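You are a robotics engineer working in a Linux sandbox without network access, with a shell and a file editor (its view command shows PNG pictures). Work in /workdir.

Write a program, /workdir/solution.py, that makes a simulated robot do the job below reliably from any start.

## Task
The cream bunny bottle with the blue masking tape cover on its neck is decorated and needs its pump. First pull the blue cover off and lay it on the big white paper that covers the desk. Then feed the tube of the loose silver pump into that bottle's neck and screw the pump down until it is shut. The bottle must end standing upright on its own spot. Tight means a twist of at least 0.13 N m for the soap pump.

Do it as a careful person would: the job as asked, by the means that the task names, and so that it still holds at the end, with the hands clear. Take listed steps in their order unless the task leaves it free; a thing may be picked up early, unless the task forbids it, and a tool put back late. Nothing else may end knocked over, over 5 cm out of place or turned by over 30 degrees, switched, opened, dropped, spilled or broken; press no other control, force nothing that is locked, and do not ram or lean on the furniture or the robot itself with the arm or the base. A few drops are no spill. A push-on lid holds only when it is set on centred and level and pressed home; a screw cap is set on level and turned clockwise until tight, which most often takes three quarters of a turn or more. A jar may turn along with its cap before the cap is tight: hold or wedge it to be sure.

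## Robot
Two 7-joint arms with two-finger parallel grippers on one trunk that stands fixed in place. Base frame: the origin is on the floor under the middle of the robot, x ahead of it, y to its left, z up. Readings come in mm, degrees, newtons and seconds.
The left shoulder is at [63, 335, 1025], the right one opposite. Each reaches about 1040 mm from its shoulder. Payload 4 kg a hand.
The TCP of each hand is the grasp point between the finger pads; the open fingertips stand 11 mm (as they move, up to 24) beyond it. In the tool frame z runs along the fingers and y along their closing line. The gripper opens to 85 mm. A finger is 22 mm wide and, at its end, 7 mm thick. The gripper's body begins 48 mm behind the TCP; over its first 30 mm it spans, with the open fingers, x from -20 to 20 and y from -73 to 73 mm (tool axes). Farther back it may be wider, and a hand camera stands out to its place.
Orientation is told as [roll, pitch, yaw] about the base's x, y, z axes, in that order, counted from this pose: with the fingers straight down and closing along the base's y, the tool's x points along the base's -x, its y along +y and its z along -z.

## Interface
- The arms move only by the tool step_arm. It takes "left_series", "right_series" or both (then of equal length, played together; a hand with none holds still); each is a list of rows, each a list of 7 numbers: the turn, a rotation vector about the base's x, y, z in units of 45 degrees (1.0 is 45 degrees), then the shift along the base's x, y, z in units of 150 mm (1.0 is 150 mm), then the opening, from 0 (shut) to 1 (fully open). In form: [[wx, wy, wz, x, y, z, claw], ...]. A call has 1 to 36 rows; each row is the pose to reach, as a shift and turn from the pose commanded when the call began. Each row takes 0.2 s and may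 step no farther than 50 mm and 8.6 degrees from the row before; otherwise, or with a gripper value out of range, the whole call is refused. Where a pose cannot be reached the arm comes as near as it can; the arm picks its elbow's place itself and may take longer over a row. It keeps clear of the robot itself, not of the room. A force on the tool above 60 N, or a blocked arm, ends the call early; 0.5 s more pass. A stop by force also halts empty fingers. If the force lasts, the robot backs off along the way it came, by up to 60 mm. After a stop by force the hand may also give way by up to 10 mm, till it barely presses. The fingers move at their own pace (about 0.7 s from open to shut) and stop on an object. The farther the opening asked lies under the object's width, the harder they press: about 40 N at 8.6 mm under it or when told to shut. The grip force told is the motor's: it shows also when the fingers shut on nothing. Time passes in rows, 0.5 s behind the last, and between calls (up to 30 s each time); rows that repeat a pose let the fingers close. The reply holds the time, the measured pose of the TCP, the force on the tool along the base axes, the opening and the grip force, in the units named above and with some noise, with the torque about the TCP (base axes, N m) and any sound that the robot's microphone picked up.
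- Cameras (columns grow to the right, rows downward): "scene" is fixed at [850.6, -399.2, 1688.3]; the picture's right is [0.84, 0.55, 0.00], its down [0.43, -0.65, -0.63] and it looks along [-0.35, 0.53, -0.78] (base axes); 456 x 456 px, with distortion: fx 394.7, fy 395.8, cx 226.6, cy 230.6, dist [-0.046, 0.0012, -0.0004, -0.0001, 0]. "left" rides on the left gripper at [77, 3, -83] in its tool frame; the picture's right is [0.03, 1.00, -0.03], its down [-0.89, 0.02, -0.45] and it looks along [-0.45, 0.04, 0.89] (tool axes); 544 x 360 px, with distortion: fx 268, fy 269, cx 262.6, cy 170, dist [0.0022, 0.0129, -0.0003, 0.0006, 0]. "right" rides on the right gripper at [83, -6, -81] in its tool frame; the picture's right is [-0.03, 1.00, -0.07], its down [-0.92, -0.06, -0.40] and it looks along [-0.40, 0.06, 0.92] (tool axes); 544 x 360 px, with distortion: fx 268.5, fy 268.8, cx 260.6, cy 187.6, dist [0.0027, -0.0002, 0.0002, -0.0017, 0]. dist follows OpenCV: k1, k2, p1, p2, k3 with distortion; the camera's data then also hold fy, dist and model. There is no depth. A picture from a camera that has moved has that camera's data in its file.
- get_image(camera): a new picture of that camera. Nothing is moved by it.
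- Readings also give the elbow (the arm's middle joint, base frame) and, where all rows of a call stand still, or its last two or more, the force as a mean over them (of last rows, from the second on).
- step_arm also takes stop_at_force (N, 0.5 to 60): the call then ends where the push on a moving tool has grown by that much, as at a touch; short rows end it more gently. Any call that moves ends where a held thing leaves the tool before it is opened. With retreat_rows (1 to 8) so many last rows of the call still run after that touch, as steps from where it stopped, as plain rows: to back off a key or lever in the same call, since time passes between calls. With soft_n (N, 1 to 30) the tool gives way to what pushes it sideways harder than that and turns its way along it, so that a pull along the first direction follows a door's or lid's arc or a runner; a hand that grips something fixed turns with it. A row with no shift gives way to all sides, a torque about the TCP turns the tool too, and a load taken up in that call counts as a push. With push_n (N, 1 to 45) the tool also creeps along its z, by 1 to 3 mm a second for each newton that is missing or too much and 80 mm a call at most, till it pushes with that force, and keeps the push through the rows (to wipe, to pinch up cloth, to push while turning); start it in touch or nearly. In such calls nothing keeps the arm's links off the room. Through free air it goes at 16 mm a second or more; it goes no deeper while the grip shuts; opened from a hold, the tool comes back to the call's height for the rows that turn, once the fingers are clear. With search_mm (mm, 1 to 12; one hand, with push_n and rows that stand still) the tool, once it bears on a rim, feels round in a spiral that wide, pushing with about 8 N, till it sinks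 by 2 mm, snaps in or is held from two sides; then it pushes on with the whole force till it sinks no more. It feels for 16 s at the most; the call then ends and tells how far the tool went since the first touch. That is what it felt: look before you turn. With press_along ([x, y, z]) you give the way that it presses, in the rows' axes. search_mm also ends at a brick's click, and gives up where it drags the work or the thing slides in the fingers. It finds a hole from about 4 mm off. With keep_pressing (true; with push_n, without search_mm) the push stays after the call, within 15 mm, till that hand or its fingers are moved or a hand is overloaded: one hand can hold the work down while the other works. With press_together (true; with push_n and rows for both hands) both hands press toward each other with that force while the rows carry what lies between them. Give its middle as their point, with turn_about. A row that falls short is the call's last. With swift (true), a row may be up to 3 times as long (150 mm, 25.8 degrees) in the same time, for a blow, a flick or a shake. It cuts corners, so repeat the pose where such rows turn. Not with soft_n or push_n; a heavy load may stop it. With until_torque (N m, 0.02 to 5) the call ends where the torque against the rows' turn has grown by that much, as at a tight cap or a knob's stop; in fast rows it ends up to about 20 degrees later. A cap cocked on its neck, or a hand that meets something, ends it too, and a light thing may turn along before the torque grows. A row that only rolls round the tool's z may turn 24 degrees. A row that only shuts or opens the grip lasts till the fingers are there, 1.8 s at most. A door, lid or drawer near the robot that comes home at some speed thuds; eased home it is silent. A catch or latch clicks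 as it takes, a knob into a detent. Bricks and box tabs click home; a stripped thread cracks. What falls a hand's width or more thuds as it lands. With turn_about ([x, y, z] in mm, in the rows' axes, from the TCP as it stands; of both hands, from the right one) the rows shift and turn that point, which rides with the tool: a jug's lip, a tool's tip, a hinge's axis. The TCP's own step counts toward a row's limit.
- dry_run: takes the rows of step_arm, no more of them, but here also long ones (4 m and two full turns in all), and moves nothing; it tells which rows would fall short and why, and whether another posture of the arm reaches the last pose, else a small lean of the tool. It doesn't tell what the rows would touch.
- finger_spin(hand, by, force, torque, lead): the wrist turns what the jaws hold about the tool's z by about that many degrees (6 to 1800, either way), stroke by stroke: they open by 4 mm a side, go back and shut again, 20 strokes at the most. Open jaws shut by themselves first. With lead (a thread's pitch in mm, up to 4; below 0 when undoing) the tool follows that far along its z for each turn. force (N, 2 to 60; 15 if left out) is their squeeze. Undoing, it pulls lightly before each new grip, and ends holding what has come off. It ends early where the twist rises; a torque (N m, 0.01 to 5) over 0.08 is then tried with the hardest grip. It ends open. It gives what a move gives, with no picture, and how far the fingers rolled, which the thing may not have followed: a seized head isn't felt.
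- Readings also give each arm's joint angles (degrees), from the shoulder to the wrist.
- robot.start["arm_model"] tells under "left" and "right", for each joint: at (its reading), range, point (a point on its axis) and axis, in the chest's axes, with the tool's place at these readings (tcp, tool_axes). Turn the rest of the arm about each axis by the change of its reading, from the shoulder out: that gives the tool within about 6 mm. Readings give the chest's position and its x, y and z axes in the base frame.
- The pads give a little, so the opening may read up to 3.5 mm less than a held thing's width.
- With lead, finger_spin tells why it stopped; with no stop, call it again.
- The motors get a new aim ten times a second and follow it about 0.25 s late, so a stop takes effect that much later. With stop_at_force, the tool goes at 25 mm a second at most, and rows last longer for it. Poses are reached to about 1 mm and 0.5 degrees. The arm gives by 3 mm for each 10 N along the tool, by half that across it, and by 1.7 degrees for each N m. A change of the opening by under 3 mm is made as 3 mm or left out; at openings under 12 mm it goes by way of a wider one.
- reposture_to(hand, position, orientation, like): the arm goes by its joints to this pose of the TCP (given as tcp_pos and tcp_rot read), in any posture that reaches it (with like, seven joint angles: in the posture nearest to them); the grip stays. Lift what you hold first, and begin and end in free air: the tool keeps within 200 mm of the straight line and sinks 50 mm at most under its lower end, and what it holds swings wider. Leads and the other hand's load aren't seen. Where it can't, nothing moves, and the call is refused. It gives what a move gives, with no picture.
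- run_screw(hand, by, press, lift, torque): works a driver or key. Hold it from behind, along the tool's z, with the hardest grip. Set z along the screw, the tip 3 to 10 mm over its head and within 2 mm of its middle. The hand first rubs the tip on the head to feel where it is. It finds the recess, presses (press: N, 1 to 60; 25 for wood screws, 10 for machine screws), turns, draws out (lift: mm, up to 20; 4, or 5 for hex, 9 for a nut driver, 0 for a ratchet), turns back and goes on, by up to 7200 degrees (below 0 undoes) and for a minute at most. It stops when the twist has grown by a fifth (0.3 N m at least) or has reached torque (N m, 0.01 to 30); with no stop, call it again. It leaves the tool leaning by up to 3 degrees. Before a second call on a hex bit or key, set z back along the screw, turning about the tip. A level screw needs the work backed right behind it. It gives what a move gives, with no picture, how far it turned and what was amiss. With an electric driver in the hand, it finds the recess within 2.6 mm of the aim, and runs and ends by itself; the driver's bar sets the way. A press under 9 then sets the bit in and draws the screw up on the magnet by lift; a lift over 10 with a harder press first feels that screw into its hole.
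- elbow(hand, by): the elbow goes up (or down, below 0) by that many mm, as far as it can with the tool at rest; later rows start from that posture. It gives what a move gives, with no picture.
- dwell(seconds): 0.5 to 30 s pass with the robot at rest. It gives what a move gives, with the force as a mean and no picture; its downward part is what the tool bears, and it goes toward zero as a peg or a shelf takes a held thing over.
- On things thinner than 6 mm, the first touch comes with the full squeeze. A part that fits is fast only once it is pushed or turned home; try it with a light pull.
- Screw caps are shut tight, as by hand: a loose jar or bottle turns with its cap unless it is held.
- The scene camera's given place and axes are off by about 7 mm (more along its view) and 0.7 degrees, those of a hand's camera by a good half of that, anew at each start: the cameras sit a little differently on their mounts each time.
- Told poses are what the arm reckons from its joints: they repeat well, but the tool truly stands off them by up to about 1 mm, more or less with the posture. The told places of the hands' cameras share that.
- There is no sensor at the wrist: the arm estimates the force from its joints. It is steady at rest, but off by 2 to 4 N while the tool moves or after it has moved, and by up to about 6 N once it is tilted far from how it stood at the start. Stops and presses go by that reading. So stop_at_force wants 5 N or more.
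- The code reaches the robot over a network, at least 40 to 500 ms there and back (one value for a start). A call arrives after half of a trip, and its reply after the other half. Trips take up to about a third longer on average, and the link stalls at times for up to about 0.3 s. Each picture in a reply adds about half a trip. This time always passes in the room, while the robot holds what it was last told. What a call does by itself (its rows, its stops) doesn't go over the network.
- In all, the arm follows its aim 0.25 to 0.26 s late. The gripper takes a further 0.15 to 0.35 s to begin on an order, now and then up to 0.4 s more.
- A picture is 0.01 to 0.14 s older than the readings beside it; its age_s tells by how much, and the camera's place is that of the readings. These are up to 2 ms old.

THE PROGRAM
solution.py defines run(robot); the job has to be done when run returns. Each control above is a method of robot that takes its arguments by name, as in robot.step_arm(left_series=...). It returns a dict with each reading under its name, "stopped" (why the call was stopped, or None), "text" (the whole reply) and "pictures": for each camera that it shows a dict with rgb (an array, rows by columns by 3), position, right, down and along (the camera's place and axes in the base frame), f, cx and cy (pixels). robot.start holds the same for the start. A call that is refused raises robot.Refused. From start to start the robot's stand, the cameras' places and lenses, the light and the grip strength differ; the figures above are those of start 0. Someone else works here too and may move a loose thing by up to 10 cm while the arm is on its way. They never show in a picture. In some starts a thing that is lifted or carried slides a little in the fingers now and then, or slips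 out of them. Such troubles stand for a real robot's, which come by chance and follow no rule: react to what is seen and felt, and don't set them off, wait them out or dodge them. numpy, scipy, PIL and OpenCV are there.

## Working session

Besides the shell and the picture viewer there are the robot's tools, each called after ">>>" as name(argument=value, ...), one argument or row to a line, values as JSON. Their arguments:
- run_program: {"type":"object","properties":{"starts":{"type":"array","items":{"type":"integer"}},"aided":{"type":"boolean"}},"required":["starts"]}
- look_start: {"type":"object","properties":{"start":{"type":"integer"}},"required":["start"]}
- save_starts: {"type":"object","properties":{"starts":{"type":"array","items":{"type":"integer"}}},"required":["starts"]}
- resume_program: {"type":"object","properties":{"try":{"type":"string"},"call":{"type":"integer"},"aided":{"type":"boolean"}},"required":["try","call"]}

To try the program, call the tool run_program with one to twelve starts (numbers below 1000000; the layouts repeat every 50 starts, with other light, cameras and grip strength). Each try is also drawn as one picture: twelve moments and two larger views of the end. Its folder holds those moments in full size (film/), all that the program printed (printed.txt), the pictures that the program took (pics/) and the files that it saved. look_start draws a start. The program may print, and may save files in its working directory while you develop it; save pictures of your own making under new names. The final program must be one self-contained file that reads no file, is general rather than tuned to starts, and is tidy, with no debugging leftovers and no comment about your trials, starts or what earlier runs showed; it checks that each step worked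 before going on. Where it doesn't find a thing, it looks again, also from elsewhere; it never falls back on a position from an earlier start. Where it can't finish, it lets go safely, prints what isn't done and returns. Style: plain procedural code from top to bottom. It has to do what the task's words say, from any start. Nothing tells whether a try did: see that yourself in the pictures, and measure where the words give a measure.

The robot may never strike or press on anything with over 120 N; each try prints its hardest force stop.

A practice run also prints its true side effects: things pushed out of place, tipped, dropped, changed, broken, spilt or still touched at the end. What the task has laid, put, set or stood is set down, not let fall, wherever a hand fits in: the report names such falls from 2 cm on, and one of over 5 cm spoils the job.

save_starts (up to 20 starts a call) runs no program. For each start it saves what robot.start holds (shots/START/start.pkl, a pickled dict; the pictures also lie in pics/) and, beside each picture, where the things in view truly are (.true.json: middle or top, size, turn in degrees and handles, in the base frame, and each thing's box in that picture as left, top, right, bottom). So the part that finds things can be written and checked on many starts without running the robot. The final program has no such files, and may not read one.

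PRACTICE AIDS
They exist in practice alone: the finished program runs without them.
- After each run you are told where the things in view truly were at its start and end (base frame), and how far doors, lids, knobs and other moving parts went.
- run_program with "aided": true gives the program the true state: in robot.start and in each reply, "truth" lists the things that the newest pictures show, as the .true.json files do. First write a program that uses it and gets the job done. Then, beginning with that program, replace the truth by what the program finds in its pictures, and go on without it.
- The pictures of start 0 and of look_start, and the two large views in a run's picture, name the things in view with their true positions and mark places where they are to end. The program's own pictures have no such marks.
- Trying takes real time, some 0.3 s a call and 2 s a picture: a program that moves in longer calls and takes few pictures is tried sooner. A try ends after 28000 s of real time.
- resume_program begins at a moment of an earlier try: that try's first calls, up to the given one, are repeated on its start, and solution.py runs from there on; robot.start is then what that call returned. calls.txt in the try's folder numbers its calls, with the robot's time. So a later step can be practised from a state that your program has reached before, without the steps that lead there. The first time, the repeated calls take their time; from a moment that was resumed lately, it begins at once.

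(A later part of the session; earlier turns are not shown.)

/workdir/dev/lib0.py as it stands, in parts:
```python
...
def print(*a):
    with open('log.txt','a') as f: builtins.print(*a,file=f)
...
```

>>> run_program(
  starts=[201,202,203,204,205,206,207,208,209,211,240,243],
)

```text
start 201: the program ran to its end; ended at 503 s after 233 calls; force stops 0; side effects: none; picture: runs/065_start201/film.png
truly, at the start (base frame, mm): soap dispenser bottle middle [744.0, 154.0, 803.0], turned -86.0 degrees; frog money bank middle [617.0, -195.0, 787.0], turned 161.0 degrees; soap pump plunger middle [598.0, -43.0, 745.0], slid to -0.0 (shut 0.0, open 12.0); masking tape cover middle [744.0, 154.0, 870.0], turned -86.0 degrees; soap pump middle [686.0, -37.0, 745.0], turned -86.0 degrees; flat paintbrush middle [631.0, 383.0, 734.0], turned -5.0 degrees; small paintbrush middle [726.0, -376.0, 734.0], turned -50.0 degrees; wooden gift tag middle [698.0, -463.0, 732.0], turned 9.0 degrees; wooden stir stick middle [841.0, -259.0, 732.0], turned -26.0 degrees
truly, at the end (base frame, mm): soap dispenser bottle middle [740.0, 156.0, 803.0], turned -88.0 degrees; soap pump plunger middle [749.0, 154.0, 905.0], slid to -0.0 (shut 0.0, open 12.0); soap pump middle [740.0, 156.0, 817.0], turned 79.0 degrees; frog money bank middle [617.0, -195.0, 787.0], turned 161.0 degrees
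truly, parts that move: soap pump plunger slides from 0 (shut) to 12 (open) mm: -0 at the start, -0 to -0 on the way, -0 at the end
The pump is shut after 360 degrees, with 1.56 N m.
Done.

start 202: the program ran to its end; ended at 498 s after 257 calls; force stops 0; side effects: none; picture: runs/065_start202/film.png
truly, at the start (base frame, mm): soap dispenser bottle middle [742.0, 181.0, 798.0], turned -84.0 degrees; masking tape cover middle [742.0, 181.0, 864.0], turned -84.0 degrees; soap pump plunger middle [603.0, -19.0, 740.0], slid to -0.0 (shut 0.0, open 11.0); soap pump middle [691.0, -10.0, 740.0], turned -84.0 degrees; flat paintbrush middle [702.0, 389.0, 729.0], turned -57.0 degrees; wooden stir stick middle [803.0, -218.0, 727.0], turned -10.0 degrees
truly, at the end (base frame, mm): soap dispenser bottle middle [742.0, 182.0, 798.0], turned -85.0 degrees; soap pump plunger middle [751.0, 180.0, 899.0], slid to -0.0 (shut 0.0, open 11.0); soap pump middle [742.0, 182.0, 811.0], turned 78.0 degrees
truly, parts that move: soap pump plunger slides from 0 (shut) to 11 (open) mm: -0 at the start, -0 to -0 on the way, -0 at the end
The pump is shut after 361 degrees, with 1.11 N m.
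Done.

start 203: the program ran to its end; ended at 469 s after 220 calls; force stops 0; side effects: none; picture: runs/065_start203/film.png
truly, at the start (base frame, mm): soap dispenser bottle middle [789.0, 38.0, 816.0], turned -90.0 degrees; soap pump plunger middle [629.0, -151.0, 757.0], slid to -0.0 (shut 0.0, open 12.0); masking tape cover middle [789.0, 38.0, 883.0], turned -90.0 degrees; soap pump middle [718.0, -152.0, 757.0], turned -90.0 degrees
truly, at the end (base frame, mm): soap dispenser bottle middle [787.0, 38.0, 816.0], turned -91.0 degrees; soap pump plunger middle [795.0, 37.0, 919.0], slid to -0.0 (shut 0.0, open 12.0); soap pump middle [787.0, 38.0, 830.0], turned 79.0 degrees
truly, parts that move: soap pump plunger slides from 0 (shut) to 12 (open) mm: -0 at the start, -0 to -0 on the way, -0 at the end; ink pad lid turns from 0 (shut) to 180 (open) degrees: 180 at the start, 180 to 180 on the way, 180 at the end
The pump is shut after 363 degrees, with 1.31 N m.
Done.

start 204: the program ran to its end; ended at 578 s after 266 calls; force stops 0; side effects: none; picture: runs/065_start204/film.png
truly, at the start (base frame, mm): soap dispenser bottle middle [829.0, 73.0, 802.0], turned -91.0 degrees; glitter jar lid middle [693.0, 143.0, 842.0], turned -2.0 degrees; soap pump plunger middle [667.0, -112.0, 743.0], slid to -0.0 (shut 0.0, open 12.0); glitter jar middle [693.0, 143.0, 787.0], turned -2.0 degrees; soap pump middle [756.0, -114.0, 743.0], turned -91.0 degrees; kitchen roll middle [797.0, -292.0, 840.0], turned 38.0 degrees
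truly, at the end (base frame, mm): soap dispenser bottle middle [828.0, 73.0, 802.0], turned -93.0 degrees; glitter jar lid middle [693.0, 143.0, 842.0], turned -2.0 degrees; soap pump plunger middle [836.0, 69.0, 904.0], slid to -0.0 (shut 0.0, open 12.0); glitter jar middle [693.0, 143.0, 787.0], turned -2.0 degrees; kitchen roll middle [797.0, -292.0, 840.0], turned 38.0 degrees; soap pump middle [828.0, 73.0, 815.0], turned 65.0 degrees
truly, parts that move: soap pump plunger slides from 0 (shut) to 12 (open) mm: -0 at the start, -0 to -0 on the way, -0 at the end
The pump is shut after 363 degrees, with 0.85 N m.
Done.

start 205: the program ran to its end; ended at 654 s after 304 calls; force stops 0; side effects: none; picture: runs/065_start205/film.png
truly, at the start (base frame, mm): soap dispenser bottle middle [759.0, 123.0, 810.0], turned -83.0 degrees; kitchen roll middle [546.0, -296.0, 848.0], turned -161.0 degrees; glitter jar lid middle [585.0, 123.0, 843.0], turned 94.0 degrees; soap pump plunger middle [625.0, -81.0, 752.0], slid to -0.0 (shut 0.0, open 12.0); soap pump middle [713.0, -69.0, 752.0], turned -82.0 degrees; glitter jar middle [585.0, 123.0, 792.0], turned 94.0 degrees; masking tape cover middle [759.0, 123.0, 876.0], turned -83.0 degrees; flat paintbrush middle [620.0, 274.0, 741.0], turned -21.0 degrees; wooden stir stick middle [823.0, -241.0, 738.0], turned 6.0 degrees
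truly, at the end (base frame, mm): soap dispenser bottle middle [756.0, 125.0, 810.0], turned -84.0 degrees; glitter jar lid middle [585.0, 123.0, 843.0], turned 94.0 degrees; kitchen roll middle [546.0, -296.0, 848.0], turned -161.0 degrees; soap pump plunger middle [764.0, 122.0, 911.0], slid to -0.0 (shut 0.0, open 12.0); soap pump middle [756.0, 125.0, 823.0], turned 65.0 degrees; glitter jar middle [585.0, 123.0, 792.0], turned 94.0 degrees; flat paintbrush middle [620.0, 274.0, 741.0], turned -21.0 degrees
truly, parts that move: soap pump plunger slides from 0 (shut) to 12 (open) mm: -0 at the start, -0 to -0 on the way, -0 at the end
The pump is shut after 361 degrees, with 0.66 N m.
Done.

start 206: the program ran to its end; ended at 576 s after 311 calls; force stops 0; side effects: none; picture: runs/065_start206/film.png
truly, at the start (base frame, mm): soap dispenser bottle middle [802.0, 103.0, 800.0], turned -87.0 degrees; kitchen roll middle [611.0, -241.0, 838.0], turned -92.0 degrees; soap pump plunger middle [654.0, -89.0, 742.0], slid to -0.0 (shut 0.0, open 11.0); soap pump middle [742.0, -85.0, 743.0], turned -86.0 degrees; funnel middle [603.0, 80.0, 783.0], turned 28.0 degrees; masking tape cover middle [802.0, 103.0, 866.0], turned -87.0 degrees; flat paintbrush middle [780.0, 273.0, 732.0], turned -55.0 degrees
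truly, at the end (base frame, mm): soap dispenser bottle middle [801.0, 104.0, 800.0], turned -89.0 degrees; kitchen roll middle [611.0, -241.0, 838.0], turned -92.0 degrees; soap pump plunger middle [806.0, 97.0, 901.0], slid to -0.0 (shut 0.0, open 11.0); soap pump middle [801.0, 104.0, 814.0], turned 34.0 degrees; funnel middle [603.0, 80.0, 783.0], turned 28.0 degrees
truly, parts that move: soap pump plunger slides from 0 (shut) to 11 (open) mm: -0 at the start, -0 to -0 on the way, -0 at the end
The pump is shut after 364 degrees, with 0.62 N m.
Done.

start 207: the program ran to its end; ended at 549 s after 242 calls; force stops 0; side effects: none; picture: runs/065_start207/film.png
truly, at the start (base frame, mm): soap dispenser bottle middle [790.0, 139.0, 808.0], turned -88.0 degrees; soap pump plunger middle [637.0, -55.0, 749.0], slid to -0.0 (shut 0.0, open 12.0); soap pump middle [726.0, -53.0, 749.0], turned -88.0 degrees; masking tape cover middle [790.0, 139.0, 875.0], turned -88.0 degrees; wooden gift tag middle [687.0, -465.0, 736.0], turned -16.0 degrees
truly, at the end (base frame, mm): soap dispenser bottle middle [788.0, 137.0, 808.0], turned -91.0 degrees; soap pump plunger middle [796.0, 135.0, 911.0], slid to -0.0 (shut 0.0, open 12.0); soap pump middle [788.0, 137.0, 822.0], turned 77.0 degrees
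truly, parts that move: soap pump plunger slides from 0 (shut) to 12 (open) mm: -0 at the start, -0 to -0 on the way, -0 at the end; ink pad lid turns from 0 (shut) to 180 (open) degrees: 180 at the start, 180 to 180 on the way, 180 at the end
The pump is shut after 362 degrees, with 1.41 N m.
Done.

start 208: the program ran to its end; ended at 431 s after 218 calls; force stops 0; side effects: none; picture: runs/065_start208/film.png
truly, at the start (base frame, mm): soap dispenser bottle middle [756.0, 40.0, 862.0], turned -91.0 degrees; dark wax jar lid middle [590.0, 25.0, 868.0], turned 124.0 degrees; soap pump plunger middle [582.0, -153.0, 800.0], slid to -0.0 (shut 0.0, open 12.0); dark wax jar middle [590.0, 25.0, 829.0], turned 124.0 degrees; soap pump middle [676.0, -156.0, 801.0], turned -91.0 degrees; masking tape cover middle [756.0, 40.0, 933.0], turned -91.0 degrees
truly, at the end (base frame, mm): soap dispenser bottle middle [753.0, 39.0, 862.0], turned -93.0 degrees; soap pump plunger middle [762.0, 37.0, 971.0], slid to -0.0 (shut 0.0, open 12.0); dark wax jar lid middle [590.0, 25.0, 868.0], turned 124.0 degrees; soap pump middle [753.0, 39.0, 877.0], turned 74.0 degrees; dark wax jar middle [590.0, 25.0, 829.0], turned 124.0 degrees
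truly, parts that move: soap pump plunger slides from 0 (shut) to 12 (open) mm: -0 at the start, -0 to -0 on the way, -0 at the end; ink pad lid turns from 0 (shut) to 180 (open) degrees: 180 at the start, 180 to 180 on the way, 180 at the end
The pump is shut after 364 degrees, with 0.91 N m.
Done.

start 209: the program ran to its end; ended at 562 s after 292 calls; force stops 0; side effects: none; picture: runs/065_start209/film.png
truly, at the start (base frame, mm): soap dispenser bottle middle [812.0, 200.0, 765.0], turned -83.0 degrees; glitter jar lid middle [569.0, 155.0, 805.0], turned -38.0 degrees; glitter jar middle [569.0, 155.0, 752.0], turned -38.0 degrees; flat paintbrush middle [721.0, 310.0, 699.0], turned -23.0 degrees; masking tape cover middle [812.0, 200.0, 828.0], turned -83.0 degrees; soap pump plunger middle [682.0, 8.0, 709.0], slid to -0.0 (shut 0.0, open 11.0); scalloped paper plate middle [722.0, 668.0, 740.0], turned -59.0 degrees
truly, at the end (base frame, mm): soap dispenser bottle middle [812.0, 199.0, 765.0], turned -85.0 degrees; glitter jar lid middle [569.0, 155.0, 805.0], turned -38.0 degrees; soap pump plunger middle [820.0, 197.0, 862.0], slid to -0.0 (shut 0.0, open 11.0); glitter jar middle [569.0, 155.0, 752.0], turned -38.0 degrees; soap pump middle [812.0, 199.0, 778.0], turned 76.0 degrees
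truly, parts that move: soap pump plunger slides from 0 (shut) to 11 (open) mm: -0 at the start, -0 to -0 on the way, -0 at the end; ink pad lid turns from 0 (shut) to 180 (open) degrees: 180 at the start, 180 to 180 on the way, 180 at the end
The pump is shut after 363 degrees, with 0.92 N m.
Done.

start 211: the program ran to its end; ended at 491 s after 254 calls; force stops 0; side effects: none; picture: runs/065_start211/film.png
truly, at the start (base frame, mm): soap dispenser bottle middle [779.0, 63.0, 817.0], turned -88.0 degrees; glitter jar lid middle [599.0, 43.0, 859.0], turned -9.0 degrees; glitter jar middle [599.0, 43.0, 804.0], turned -9.0 degrees; masking tape cover middle [779.0, 63.0, 884.0], turned -88.0 degrees; soap pump plunger middle [628.0, -131.0, 759.0], slid to -0.0 (shut 0.0, open 12.0); soap pump middle [717.0, -128.0, 759.0], turned -87.0 degrees; flat paintbrush middle [731.0, 305.0, 748.0], turned -18.0 degrees
truly, at the end (base frame, mm): soap dispenser bottle middle [780.0, 61.0, 817.0], turned -87.0 degrees; glitter jar lid middle [599.0, 43.0, 859.0], turned -9.0 degrees; soap pump plunger middle [789.0, 61.0, 919.0], slid to -0.0 (shut 0.0, open 12.0); soap pump middle [780.0, 61.0, 831.0], turned 92.0 degrees; glitter jar middle [599.0, 43.0, 804.0], turned -9.0 degrees
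truly, parts that move: soap pump plunger slides from 0 (shut) to 12 (open) mm: -0 at the start, -0 to -0 on the way, -0 at the end
The pump is shut after 360 degrees, with 0.48 N m.
Done.

start 240: the program ran to its end; ended at 604 s after 313 calls; force stops 0; side effects: none; picture: runs/065_start240/film.png
truly, at the start (base frame, mm): soap dispenser bottle middle [786.0, 71.0, 871.0], turned -94.0 degrees; kitchen roll middle [545.0, -320.0, 912.0], turned -35.0 degrees; glitter jar lid middle [616.0, 68.0, 913.0], turned 66.0 degrees; soap pump plunger middle [604.0, -118.0, 809.0], slid to -0.0 (shut 0.0, open 12.0); soap pump middle [699.0, -122.0, 809.0], turned -92.0 degrees; glitter jar middle [616.0, 68.0, 855.0], turned 66.0 degrees; wood stain jar lid middle [678.0, 214.0, 917.0], turned 91.0 degrees
truly, at the end (base frame, mm): soap dispenser bottle middle [784.0, 71.0, 871.0], turned -97.0 degrees; wood stain jar lid middle [676.0, 214.0, 917.0], turned 92.0 degrees; glitter jar lid middle [616.0, 68.0, 913.0], turned 66.0 degrees; kitchen roll middle [545.0, -320.0, 912.0], turned -35.0 degrees; soap pump plunger middle [791.0, 65.0, 980.0], slid to -0.0 (shut 0.0, open 12.0); wood stain jar middle [676.0, 214.0, 857.0], turned 92.0 degrees; soap pump middle [784.0, 71.0, 886.0], turned 49.0 degrees; glitter jar middle [616.0, 68.0, 855.0], turned 66.0 degrees
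truly, parts that move: soap pump plunger slides from 0 (shut) to 12 (open) mm: -0 at the start, -0 to -0 on the way, -0 at the end
The pump is shut after 364 degrees, with 0.88 N m.
Done.

start 243: the program ran to its end; ended at 415 s after 212 calls; force stops 0; side effects: none; picture: runs/065_start243/film.png
truly, at the start (base frame, mm): soap dispenser bottle middle [834.0, 12.0, 819.0], turned -95.0 degrees; soap pump plunger middle [657.0, -163.0, 760.0], slid to -0.0 (shut 0.0, open 12.0)
truly, at the end (base frame, mm): soap dispenser bottle middle [832.0, 13.0, 819.0], turned -97.0 degrees; soap pump plunger middle [841.0, 11.0, 921.0], slid to -0.0 (shut 0.0, open 12.0); soap pump middle [832.0, 13.0, 832.0], turned 79.0 degrees
truly, parts that move: soap pump plunger slides from 0 (shut) to 12 (open) mm: -0 at the start, -0 to -0 on the way, -0 at the end; ink pad lid turns from 0 (shut) to 180 (open) degrees: 180 at the start, 180 to 180 on the way, 180 at the end
The pump is shut after 361 degrees, with 1.51 N m.
Done.
```

```bash
cd /workdir; cmp solution.py runs/065_start243/solution.py && echo same; cat dev/k14.py; python3 dev/k14.py 065
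```

```text
same
import sys,glob,cv2,numpy as np
ims=[]
for d in sum([sorted(glob.glob('/workdir/runs/%s_*'%r)) for r in sys.argv[1:]],[]):
    im=cv2.imread(sorted(glob.glob(d+'/pics/*right.png'))[-1])[0:230,130:430].copy()
    cv2.putText(im,d.split('start')[1],(3,222),0,0.6,(0,0,255),2); ims.append(im)
cv2.imwrite('/workdir/dev/t.png',np.vstack([np.hstack(ims[i:i+6]) for i in range(0,len(ims),6)]))
```

View /workdir/dev/t.png

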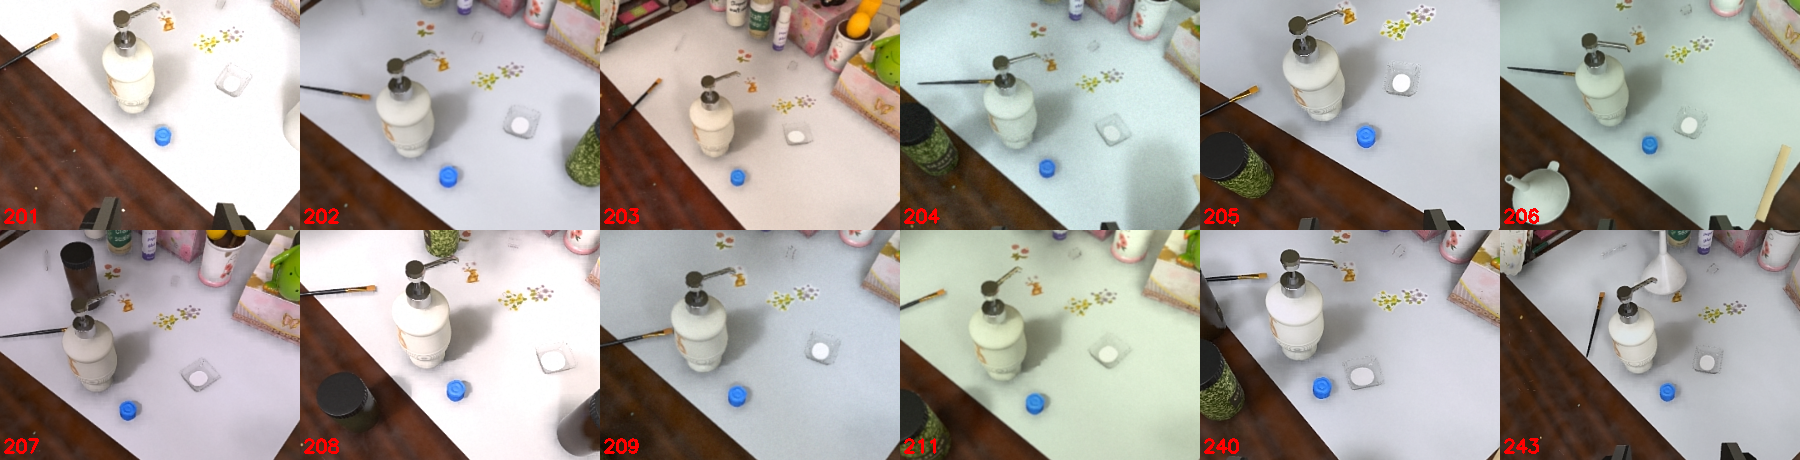

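>>> run_program(
  starts=[212,213,214,215,216,217,218,219,220,221,222,223],
)

```text
start 212: the program ran to its end; ended at 484 s after 215 calls; force stops 0; side effects: none; picture: runs/066_start212/film.png
truly, at the start (base frame, mm): soap dispenser bottle middle [782.0, 25.0, 787.0], turned -94.0 degrees; funnel middle [498.0, -357.0, 773.0], turned -60.0 degrees; soap pump plunger middle [617.0, -145.0, 730.0], slid to -0.0 (shut 0.0, open 11.0); soap pump middle [702.0, -150.0, 731.0], turned -93.0 degrees; wooden gift tag middle [648.0, -559.0, 718.0], turned -3.0 degrees
truly, at the end (base frame, mm): soap dispenser bottle middle [782.0, 24.0, 787.0], turned -95.0 degrees; soap pump plunger middle [790.0, 22.0, 885.0], slid to -0.0 (shut 0.0, open 11.0); soap pump middle [782.0, 24.0, 800.0], turned 77.0 degrees; funnel middle [498.0, -357.0, 773.0], turned -60.0 degrees
truly, parts that move: soap pump plunger slides from 0 (shut) to 11 (open) mm: -0 at the start, -0 to -0 on the way, -0 at the end; ink pad lid turns from 0 (shut) to 180 (open) degrees: 180 at the start, 180 to 180 on the way, 180 at the end
The pump is shut after 362 degrees, with 0.94 N m.
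Done.

start 213: the program ran to its end; ended at 512 s after 233 calls; force stops 0; side effects: none; picture: runs/066_start213/film.png
truly, at the start (base frame, mm): soap dispenser bottle middle [767.0, 54.0, 884.0], turned -94.0 degrees; masking tape cover middle [767.0, 54.0, 956.0], turned -94.0 degrees; soap pump plunger middle [581.0, -136.0, 820.0], slid to -0.0 (shut 0.0, open 13.0); soap pump middle [676.0, -143.0, 821.0], turned -94.0 degrees
truly, at the end (base frame, mm): soap dispenser bottle middle [765.0, 54.0, 884.0], turned -96.0 degrees; soap pump plunger middle [774.0, 51.0, 994.0], slid to -0.0 (shut 0.0, open 13.0); soap pump middle [765.0, 54.0, 898.0], turned 74.0 degrees
truly, parts that move: soap pump plunger slides from 0 (shut) to 13 (open) mm: -0 at the start, -0 to -0 on the way, -0 at the end; ink pad lid turns from 0 (shut) to 180 (open) degrees: 180 at the start, 180 to 180 on the way, 180 at the end
The pump is shut after 362 degrees, with 1.47 N m.
Done.

start 214: the program ran to its end; ended at 582 s after 306 calls; force stops 0; side effects: none; picture: runs/066_start214/film.png
truly, at the start (base frame, mm): soap dispenser bottle middle [797.0, 46.0, 781.0], turned -89.0 degrees; kitchen roll middle [609.0, 64.0, 818.0], turned -89.0 degrees; masking tape cover middle [797.0, 46.0, 845.0], turned -89.0 degrees; funnel middle [533.0, -346.0, 766.0], turned 19.0 degrees; flat paintbrush middle [743.0, 166.0, 715.0], turned 7.0 degrees; soap pump plunger middle [649.0, -133.0, 725.0], slid to -0.0 (shut 0.0, open 11.0)
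truly, at the end (base frame, mm): soap dispenser bottle middle [794.0, 46.0, 781.0], turned -91.0 degrees; kitchen roll middle [609.0, 64.0, 818.0], turned -89.0 degrees; soap pump plunger middle [802.0, 46.0, 879.0], slid to -0.0 (shut 0.0, open 11.0); soap pump middle [794.0, 46.0, 794.0], turned 94.0 degrees; funnel middle [533.0, -346.0, 766.0], turned 19.0 degrees
truly, parts that move: soap pump plunger slides from 0 (shut) to 11 (open) mm: -0 at the start, -0 to -0 on the way, -0 at the end
Trying again, as the cover did not come off in the fingers
The pump is shut after 361 degrees, with 0.69 N m.
Done.

start 215: the program ran to its end; ended at 616 s after 291 calls; force stops 0; side effects: none; picture: runs/066_start215/film.png
truly, at the start (base frame, mm): soap dispenser bottle middle [841.0, -22.0, 899.0], turned -94.0 degrees; kitchen roll middle [522.0, -363.0, 941.0], turned -152.0 degrees; soap pump plunger middle [648.0, -218.0, 833.0], slid to -0.0 (shut 0.0, open 13.0); soap pump middle [747.0, -227.0, 834.0], turned -94.0 degrees
truly, at the end (base frame, mm): soap dispenser bottle middle [842.0, -24.0, 899.0], turned -95.0 degrees; kitchen roll middle [522.0, -363.0, 941.0], turned -152.0 degrees; soap pump plunger middle [847.0, -33.0, 1012.0], slid to -0.0 (shut 0.0, open 13.0); soap pump middle [842.0, -24.0, 914.0], turned 30.0 degrees
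truly, parts that move: soap pump plunger slides from 0 (shut) to 13 (open) mm: -0 at the start, -0 to -0 on the way, -0 at the end
The pump is shut after 361 degrees, with 1.11 N m.
Done.

start 216: the program ran to its end; ended at 517 s after 266 calls; force stops 0; side effects: none; picture: runs/066_start216/film.png
truly, at the start (base frame, mm): soap dispenser bottle middle [838.0, 160.0, 779.0], turned -87.0 degrees; wood stain jar lid middle [756.0, -183.0, 815.0], turned 19.0 degrees; glitter jar lid middle [589.0, 104.0, 819.0], turned -104.0 degrees; wood stain jar middle [756.0, -183.0, 764.0], turned 19.0 degrees; soap pump plunger middle [696.0, -25.0, 723.0], slid to -0.0 (shut 0.0, open 11.0); glitter jar middle [589.0, 104.0, 766.0], turned -104.0 degrees; soap pump middle [781.0, -17.0, 723.0], turned -84.0 degrees
truly, at the end (base frame, mm): soap dispenser bottle middle [836.0, 160.0, 779.0], turned -87.0 degrees; glitter jar lid middle [589.0, 104.0, 819.0], turned -104.0 degrees; wood stain jar lid middle [756.0, -183.0, 815.0], turned 19.0 degrees; soap pump plunger middle [844.0, 157.0, 877.0], slid to -0.0 (shut 0.0, open 11.0); glitter jar middle [589.0, 104.0, 766.0], turned -104.0 degrees; soap pump middle [836.0, 160.0, 792.0], turned 65.0 degrees; wood stain jar middle [756.0, -183.0, 764.0], turned 19.0 degrees; kitchen roll middle [892.0, 349.0, 816.0], turned 100.0 degrees
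truly, parts that move: soap pump plunger slides from 0 (shut) to 11 (open) mm: -0 at the start, -0 to -0 on the way, -0 at the end
The pump is shut after 364 degrees, with 1.12 N m.
Done.

start 217: the program ran to its end; ended at 464 s after 224 calls; force stops 0; side effects: none; picture: runs/066_start217/film.png
truly, at the start (base frame, mm): soap dispenser bottle middle [779.0, 181.0, 872.0], turned -85.0 degrees; masking tape cover middle [779.0, 181.0, 944.0], turned -85.0 degrees; soap pump plunger middle [624.0, -35.0, 808.0], slid to -0.0 (shut 0.0, open 13.0); flat paintbrush middle [686.0, 329.0, 797.0], turned -61.0 degrees
truly, at the end (base frame, mm): soap dispenser bottle middle [777.0, 178.0, 872.0], turned -88.0 degrees; soap pump plunger middle [786.0, 175.0, 982.0], slid to -0.0 (shut 0.0, open 13.0); soap pump middle [777.0, 178.0, 886.0], turned 71.0 degrees
truly, parts that move: soap pump plunger slides from 0 (shut) to 13 (open) mm: -0 at the start, -0 to -0 on the way, -0 at the end; ink pad lid turns from 0 (shut) to 180 (open) degrees: 180 at the start, 180 to 180 on the way, 180 at the end
The pump is shut after 360 degrees, with 1.43 N m.
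Done.

start 218: the program ran to its end; ended at 547 s after 263 calls; force stops 0; side effects: none; picture: runs/066_start218/film.png
truly, at the start (base frame, mm): soap dispenser bottle middle [817.0, 77.0, 878.0], turned -93.0 degrees; frog money bank middle [560.0, -306.0, 852.0], turned -105.0 degrees; kitchen roll middle [595.0, 183.0, 919.0], turned -27.0 degrees; soap pump plunger middle [634.0, -116.0, 814.0], slid to -0.0 (shut 0.0, open 13.0); soap pump middle [730.0, -122.0, 815.0], turned -93.0 degrees
truly, at the end (base frame, mm): soap dispenser bottle middle [812.0, 80.0, 878.0], turned -90.0 degrees; kitchen roll middle [595.0, 183.0, 919.0], turned -27.0 degrees; soap pump plunger middle [822.0, 82.0, 988.0], slid to -0.0 (shut 0.0, open 13.0); soap pump middle [812.0, 80.0, 892.0], turned 98.0 degrees; frog money bank middle [560.0, -306.0, 852.0], turned -105.0 degrees
truly, parts that move: soap pump plunger slides from 0 (shut) to 13 (open) mm: -0 at the start, -0 to -0 on the way, -0 at the end; ink pad lid turns from 0 (shut) to 180 (open) degrees: 180 at the start, 180 to 180 on the way, 180 at the end
The pump is shut after 360 degrees, with 0.81 N m.
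Done.

start 219: the program ran to its end; ended at 521 s after 222 calls; force stops 0; side effects: none; picture: runs/066_start219/film.png
truly, at the start (base frame, mm): soap dispenser bottle middle [817.0, 3.0, 890.0], turned -92.0 degrees; wood stain jar lid middle [605.0, 28.0, 932.0], turned -152.0 degrees; wood stain jar middle [605.0, 28.0, 873.0], turned -152.0 degrees; soap pump plunger middle [636.0, -195.0, 826.0], slid to -0.0 (shut 0.0, open 13.0); masking tape cover middle [817.0, 3.0, 963.0], turned -92.0 degrees; soap pump middle [733.0, -199.0, 827.0], turned -92.0 degrees
truly, at the end (base frame, mm): soap dispenser bottle middle [816.0, 0.0, 890.0], turned -90.0 degrees; wood stain jar lid middle [605.0, 28.0, 932.0], turned -152.0 degrees; soap pump plunger middle [826.0, -2.0, 1002.0], slid to -0.0 (shut 0.0, open 13.0); wood stain jar middle [605.0, 28.0, 873.0], turned -152.0 degrees; soap pump middle [816.0, 0.0, 905.0], turned 79.0 degrees
truly, parts that move: soap pump plunger slides from 0 (shut) to 13 (open) mm: -0 at the start, -0 to -0 on the way, -0 at the end; ink pad lid turns from 0 (shut) to 180 (open) degrees: 180 at the start, 180 to 180 on the way, 180 at the end
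The pump is shut after 362 degrees, with 1.62 N m.
Done.

start 220: the program ran to its end; ended at 589 s after 299 calls; force stops 0; side effects: none; picture: runs/066_start220/film.png
truly, at the start (base frame, mm): soap dispenser bottle middle [776.0, 60.0, 801.0], turned -94.0 degrees; soap pump plunger middle [607.0, -115.0, 742.0], slid to -0.0 (shut 0.0, open 12.0); masking tape cover middle [776.0, 60.0, 866.0], turned -94.0 degrees; soap pump middle [695.0, -121.0, 743.0], turned -93.0 degrees; flat paintbrush middle [730.0, 193.0, 732.0], turned -40.0 degrees; kitchen roll middle [884.0, -211.0, 839.0], turned -13.0 degrees; wooden gift tag middle [600.0, -535.0, 730.0], turned 9.0 degrees
truly, at the end (base frame, mm): soap dispenser bottle middle [773.0, 61.0, 801.0], turned -98.0 degrees; soap pump plunger middle [781.0, 58.0, 902.0], slid to -0.0 (shut 0.0, open 12.0); soap pump middle [773.0, 61.0, 814.0], turned 69.0 degrees
truly, parts that move: soap pump plunger slides from 0 (shut) to 12 (open) mm: -0 at the start, -0 to -0 on the way, -0 at the end
Trying again, as the cover did not come off in the fingers
The pump is shut after 365 degrees, with 1.68 N m.
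Done.

start 221: the program ran to its end; ended at 504 s after 251 calls; force stops 0; side effects: none; picture: runs/066_start221/film.png
truly, at the start (base frame, mm): soap dispenser bottle middle [792.0, 1.0, 780.0], turned -97.0 degrees; masking tape cover middle [792.0, 1.0, 844.0], turned -97.0 degrees; soap pump plunger middle [618.0, -160.0, 723.0], slid to -0.0 (shut 0.0, open 11.0); soap pump middle [703.0, -171.0, 724.0], turned -97.0 degrees; flat paintbrush middle [775.0, 246.0, 713.0], turned 22.0 degrees
truly, at the end (base frame, mm): soap dispenser bottle middle [790.0, 3.0, 780.0], turned -99.0 degrees; soap pump plunger middle [798.0, 0.0, 879.0], slid to -0.0 (shut 0.0, open 11.0); soap pump middle [790.0, 3.0, 793.0], turned 70.0 degrees
truly, parts that move: soap pump plunger slides from 0 (shut) to 11 (open) mm: -0 at the start, -0 to -0 on the way, -0 at the end; ink pad lid turns from 0 (shut) to 180 (open) degrees: 180 at the start, 180 to 180 on the way, 180 at the end
The pump is shut after 363 degrees, with 0.53 N m.
Done.

start 222: the program ran to its end; ended at 695 s after 298 calls; force stops 0; side effects: none; picture: runs/066_start222/film.png
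truly, at the start (base frame, mm): soap dispenser bottle middle [790.0, 40.0, 800.0], turned -96.0 degrees; glitter jar lid middle [589.0, 47.0, 837.0], turned -69.0 degrees; glitter jar middle [589.0, 47.0, 784.0], turned -69.0 degrees; kitchen roll middle [528.0, -304.0, 838.0], turned 117.0 degrees; masking tape cover middle [790.0, 40.0, 866.0], turned -96.0 degrees; flat paintbrush middle [695.0, 233.0, 731.0], turned -23.0 degrees; soap pump plunger middle [614.0, -129.0, 742.0], slid to -0.0 (shut 0.0, open 12.0); soap pump middle [702.0, -138.0, 742.0], turned -95.0 degrees
truly, at the end (base frame, mm): soap dispenser bottle middle [789.0, 40.0, 800.0], turned -97.0 degrees; kitchen roll middle [528.0, -304.0, 838.0], turned 117.0 degrees; glitter jar lid middle [589.0, 47.0, 837.0], turned -69.0 degrees; soap pump plunger middle [795.0, 33.0, 901.0], slid to -0.0 (shut 0.0, open 12.0); glitter jar middle [589.0, 47.0, 784.0], turned -69.0 degrees; soap pump middle [789.0, 40.0, 813.0], turned 42.0 degrees
truly, parts that move: soap pump plunger slides from 0 (shut) to 12 (open) mm: -0 at the start, -0 to -0 on the way, -0 at the end
The pump is shut after 363 degrees, with 0.95 N m.
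Done.

start 223: the program ran to its end; ended at 501 s after 279 calls; force stops 0; side effects: none; picture: runs/066_start223/film.png
truly, at the start (base frame, mm): soap dispenser bottle middle [809.0, 8.0, 803.0], turned -94.0 degrees; funnel middle [670.0, -384.0, 792.0], turned -145.0 degrees; soap pump plunger middle [639.0, -166.0, 745.0], slid to -0.0 (shut 0.0, open 12.0); soap pump middle [727.0, -173.0, 745.0], turned -94.0 degrees; glitter jar lid middle [658.0, 29.0, 851.0], turned 82.0 degrees; glitter jar middle [658.0, 29.0, 793.0], turned 82.0 degrees; wooden gift tag middle [626.0, -566.0, 732.0], turned -15.0 degrees; masking tape cover middle [809.0, 8.0, 869.0], turned -94.0 degrees
truly, at the end (base frame, mm): soap dispenser bottle middle [807.0, 6.0, 803.0], turned -95.0 degrees; glitter jar lid middle [658.0, 29.0, 851.0], turned 82.0 degrees; soap pump plunger middle [816.0, 6.0, 904.0], slid to -0.0 (shut 0.0, open 12.0); glitter jar middle [658.0, 29.0, 793.0], turned 82.0 degrees; soap pump middle [807.0, 6.0, 816.0], turned 85.0 degrees
truly, parts that move: soap pump plunger slides from 0 (shut) to 12 (open) mm: -0 at the start, -0 to -0 on the way, -0 at the end; ink pad lid turns from 0 (shut) to 180 (open) degrees: 180 at the start, 180 to 180 on the way, 180 at the end
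The pump is shut after 366 degrees, with 0.97 N m.
Done.
```

```bash
cd /workdir; cmp solution.py runs/066_start223/solution.py && echo same; python3 dev/k14.py 066; python3 - <<'E'
import ast,re
s=open('/workdir/solution.py').read(); t=ast.parse(s)
names=[n.name for n in t.body if isinstance(n,ast.FunctionDef)]+[x.id for n in t.body if isinstance(n,ast.Assign) for x in n.targets]
print('unused:',[n for n in names if len(re.findall(r'\b%s\b'%n,s))<2])
E
grep -n -i -E "trial|earlier run|start [0-9]|debug|todo" solution.py; grep -n "print(" solution.py
```

```text
same
unused: ['run']
1020:        print("The cover has fallen onto the paper, out of reach, and is left there.")
1461:            print(f"The pump is shut after {job['turned']:.0f} degrees, with {torque:.2f} N m.")
1498:            print("Trying again, as", trouble)
1529:        print("Done.")
1531:        print(f"Stopped, as {trouble}. Not done: " + "; ".join(step[0] for step in steps) + ".")
```

View /workdir/dev/t.png

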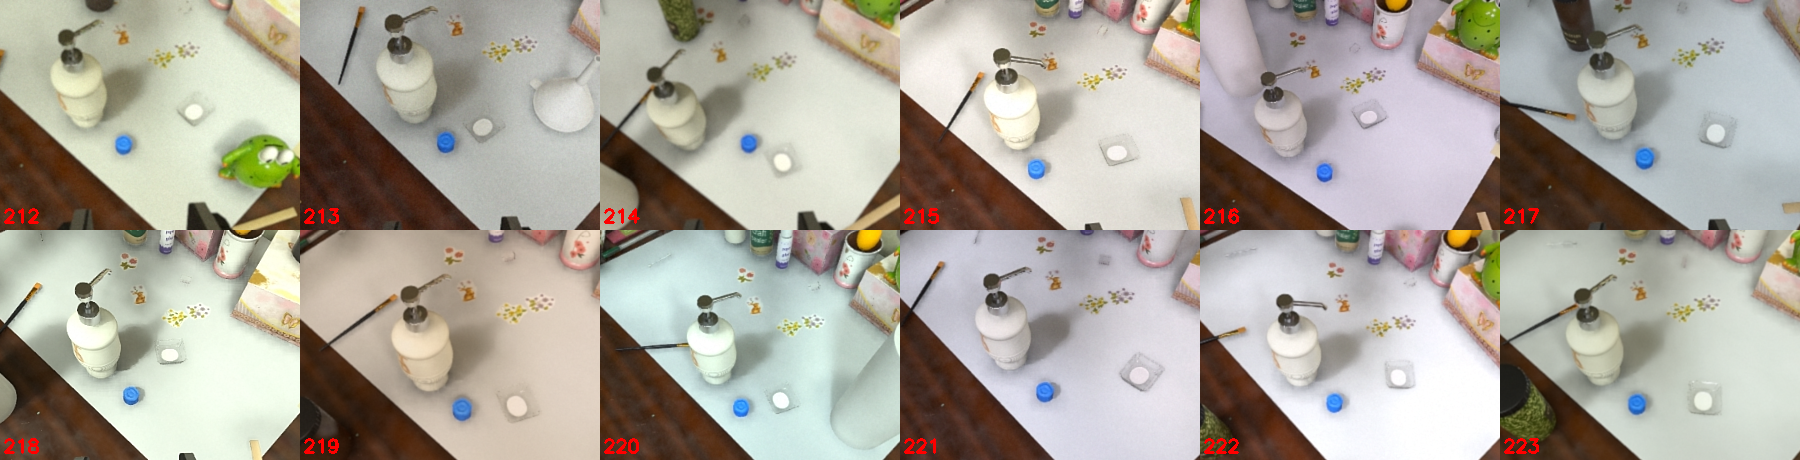

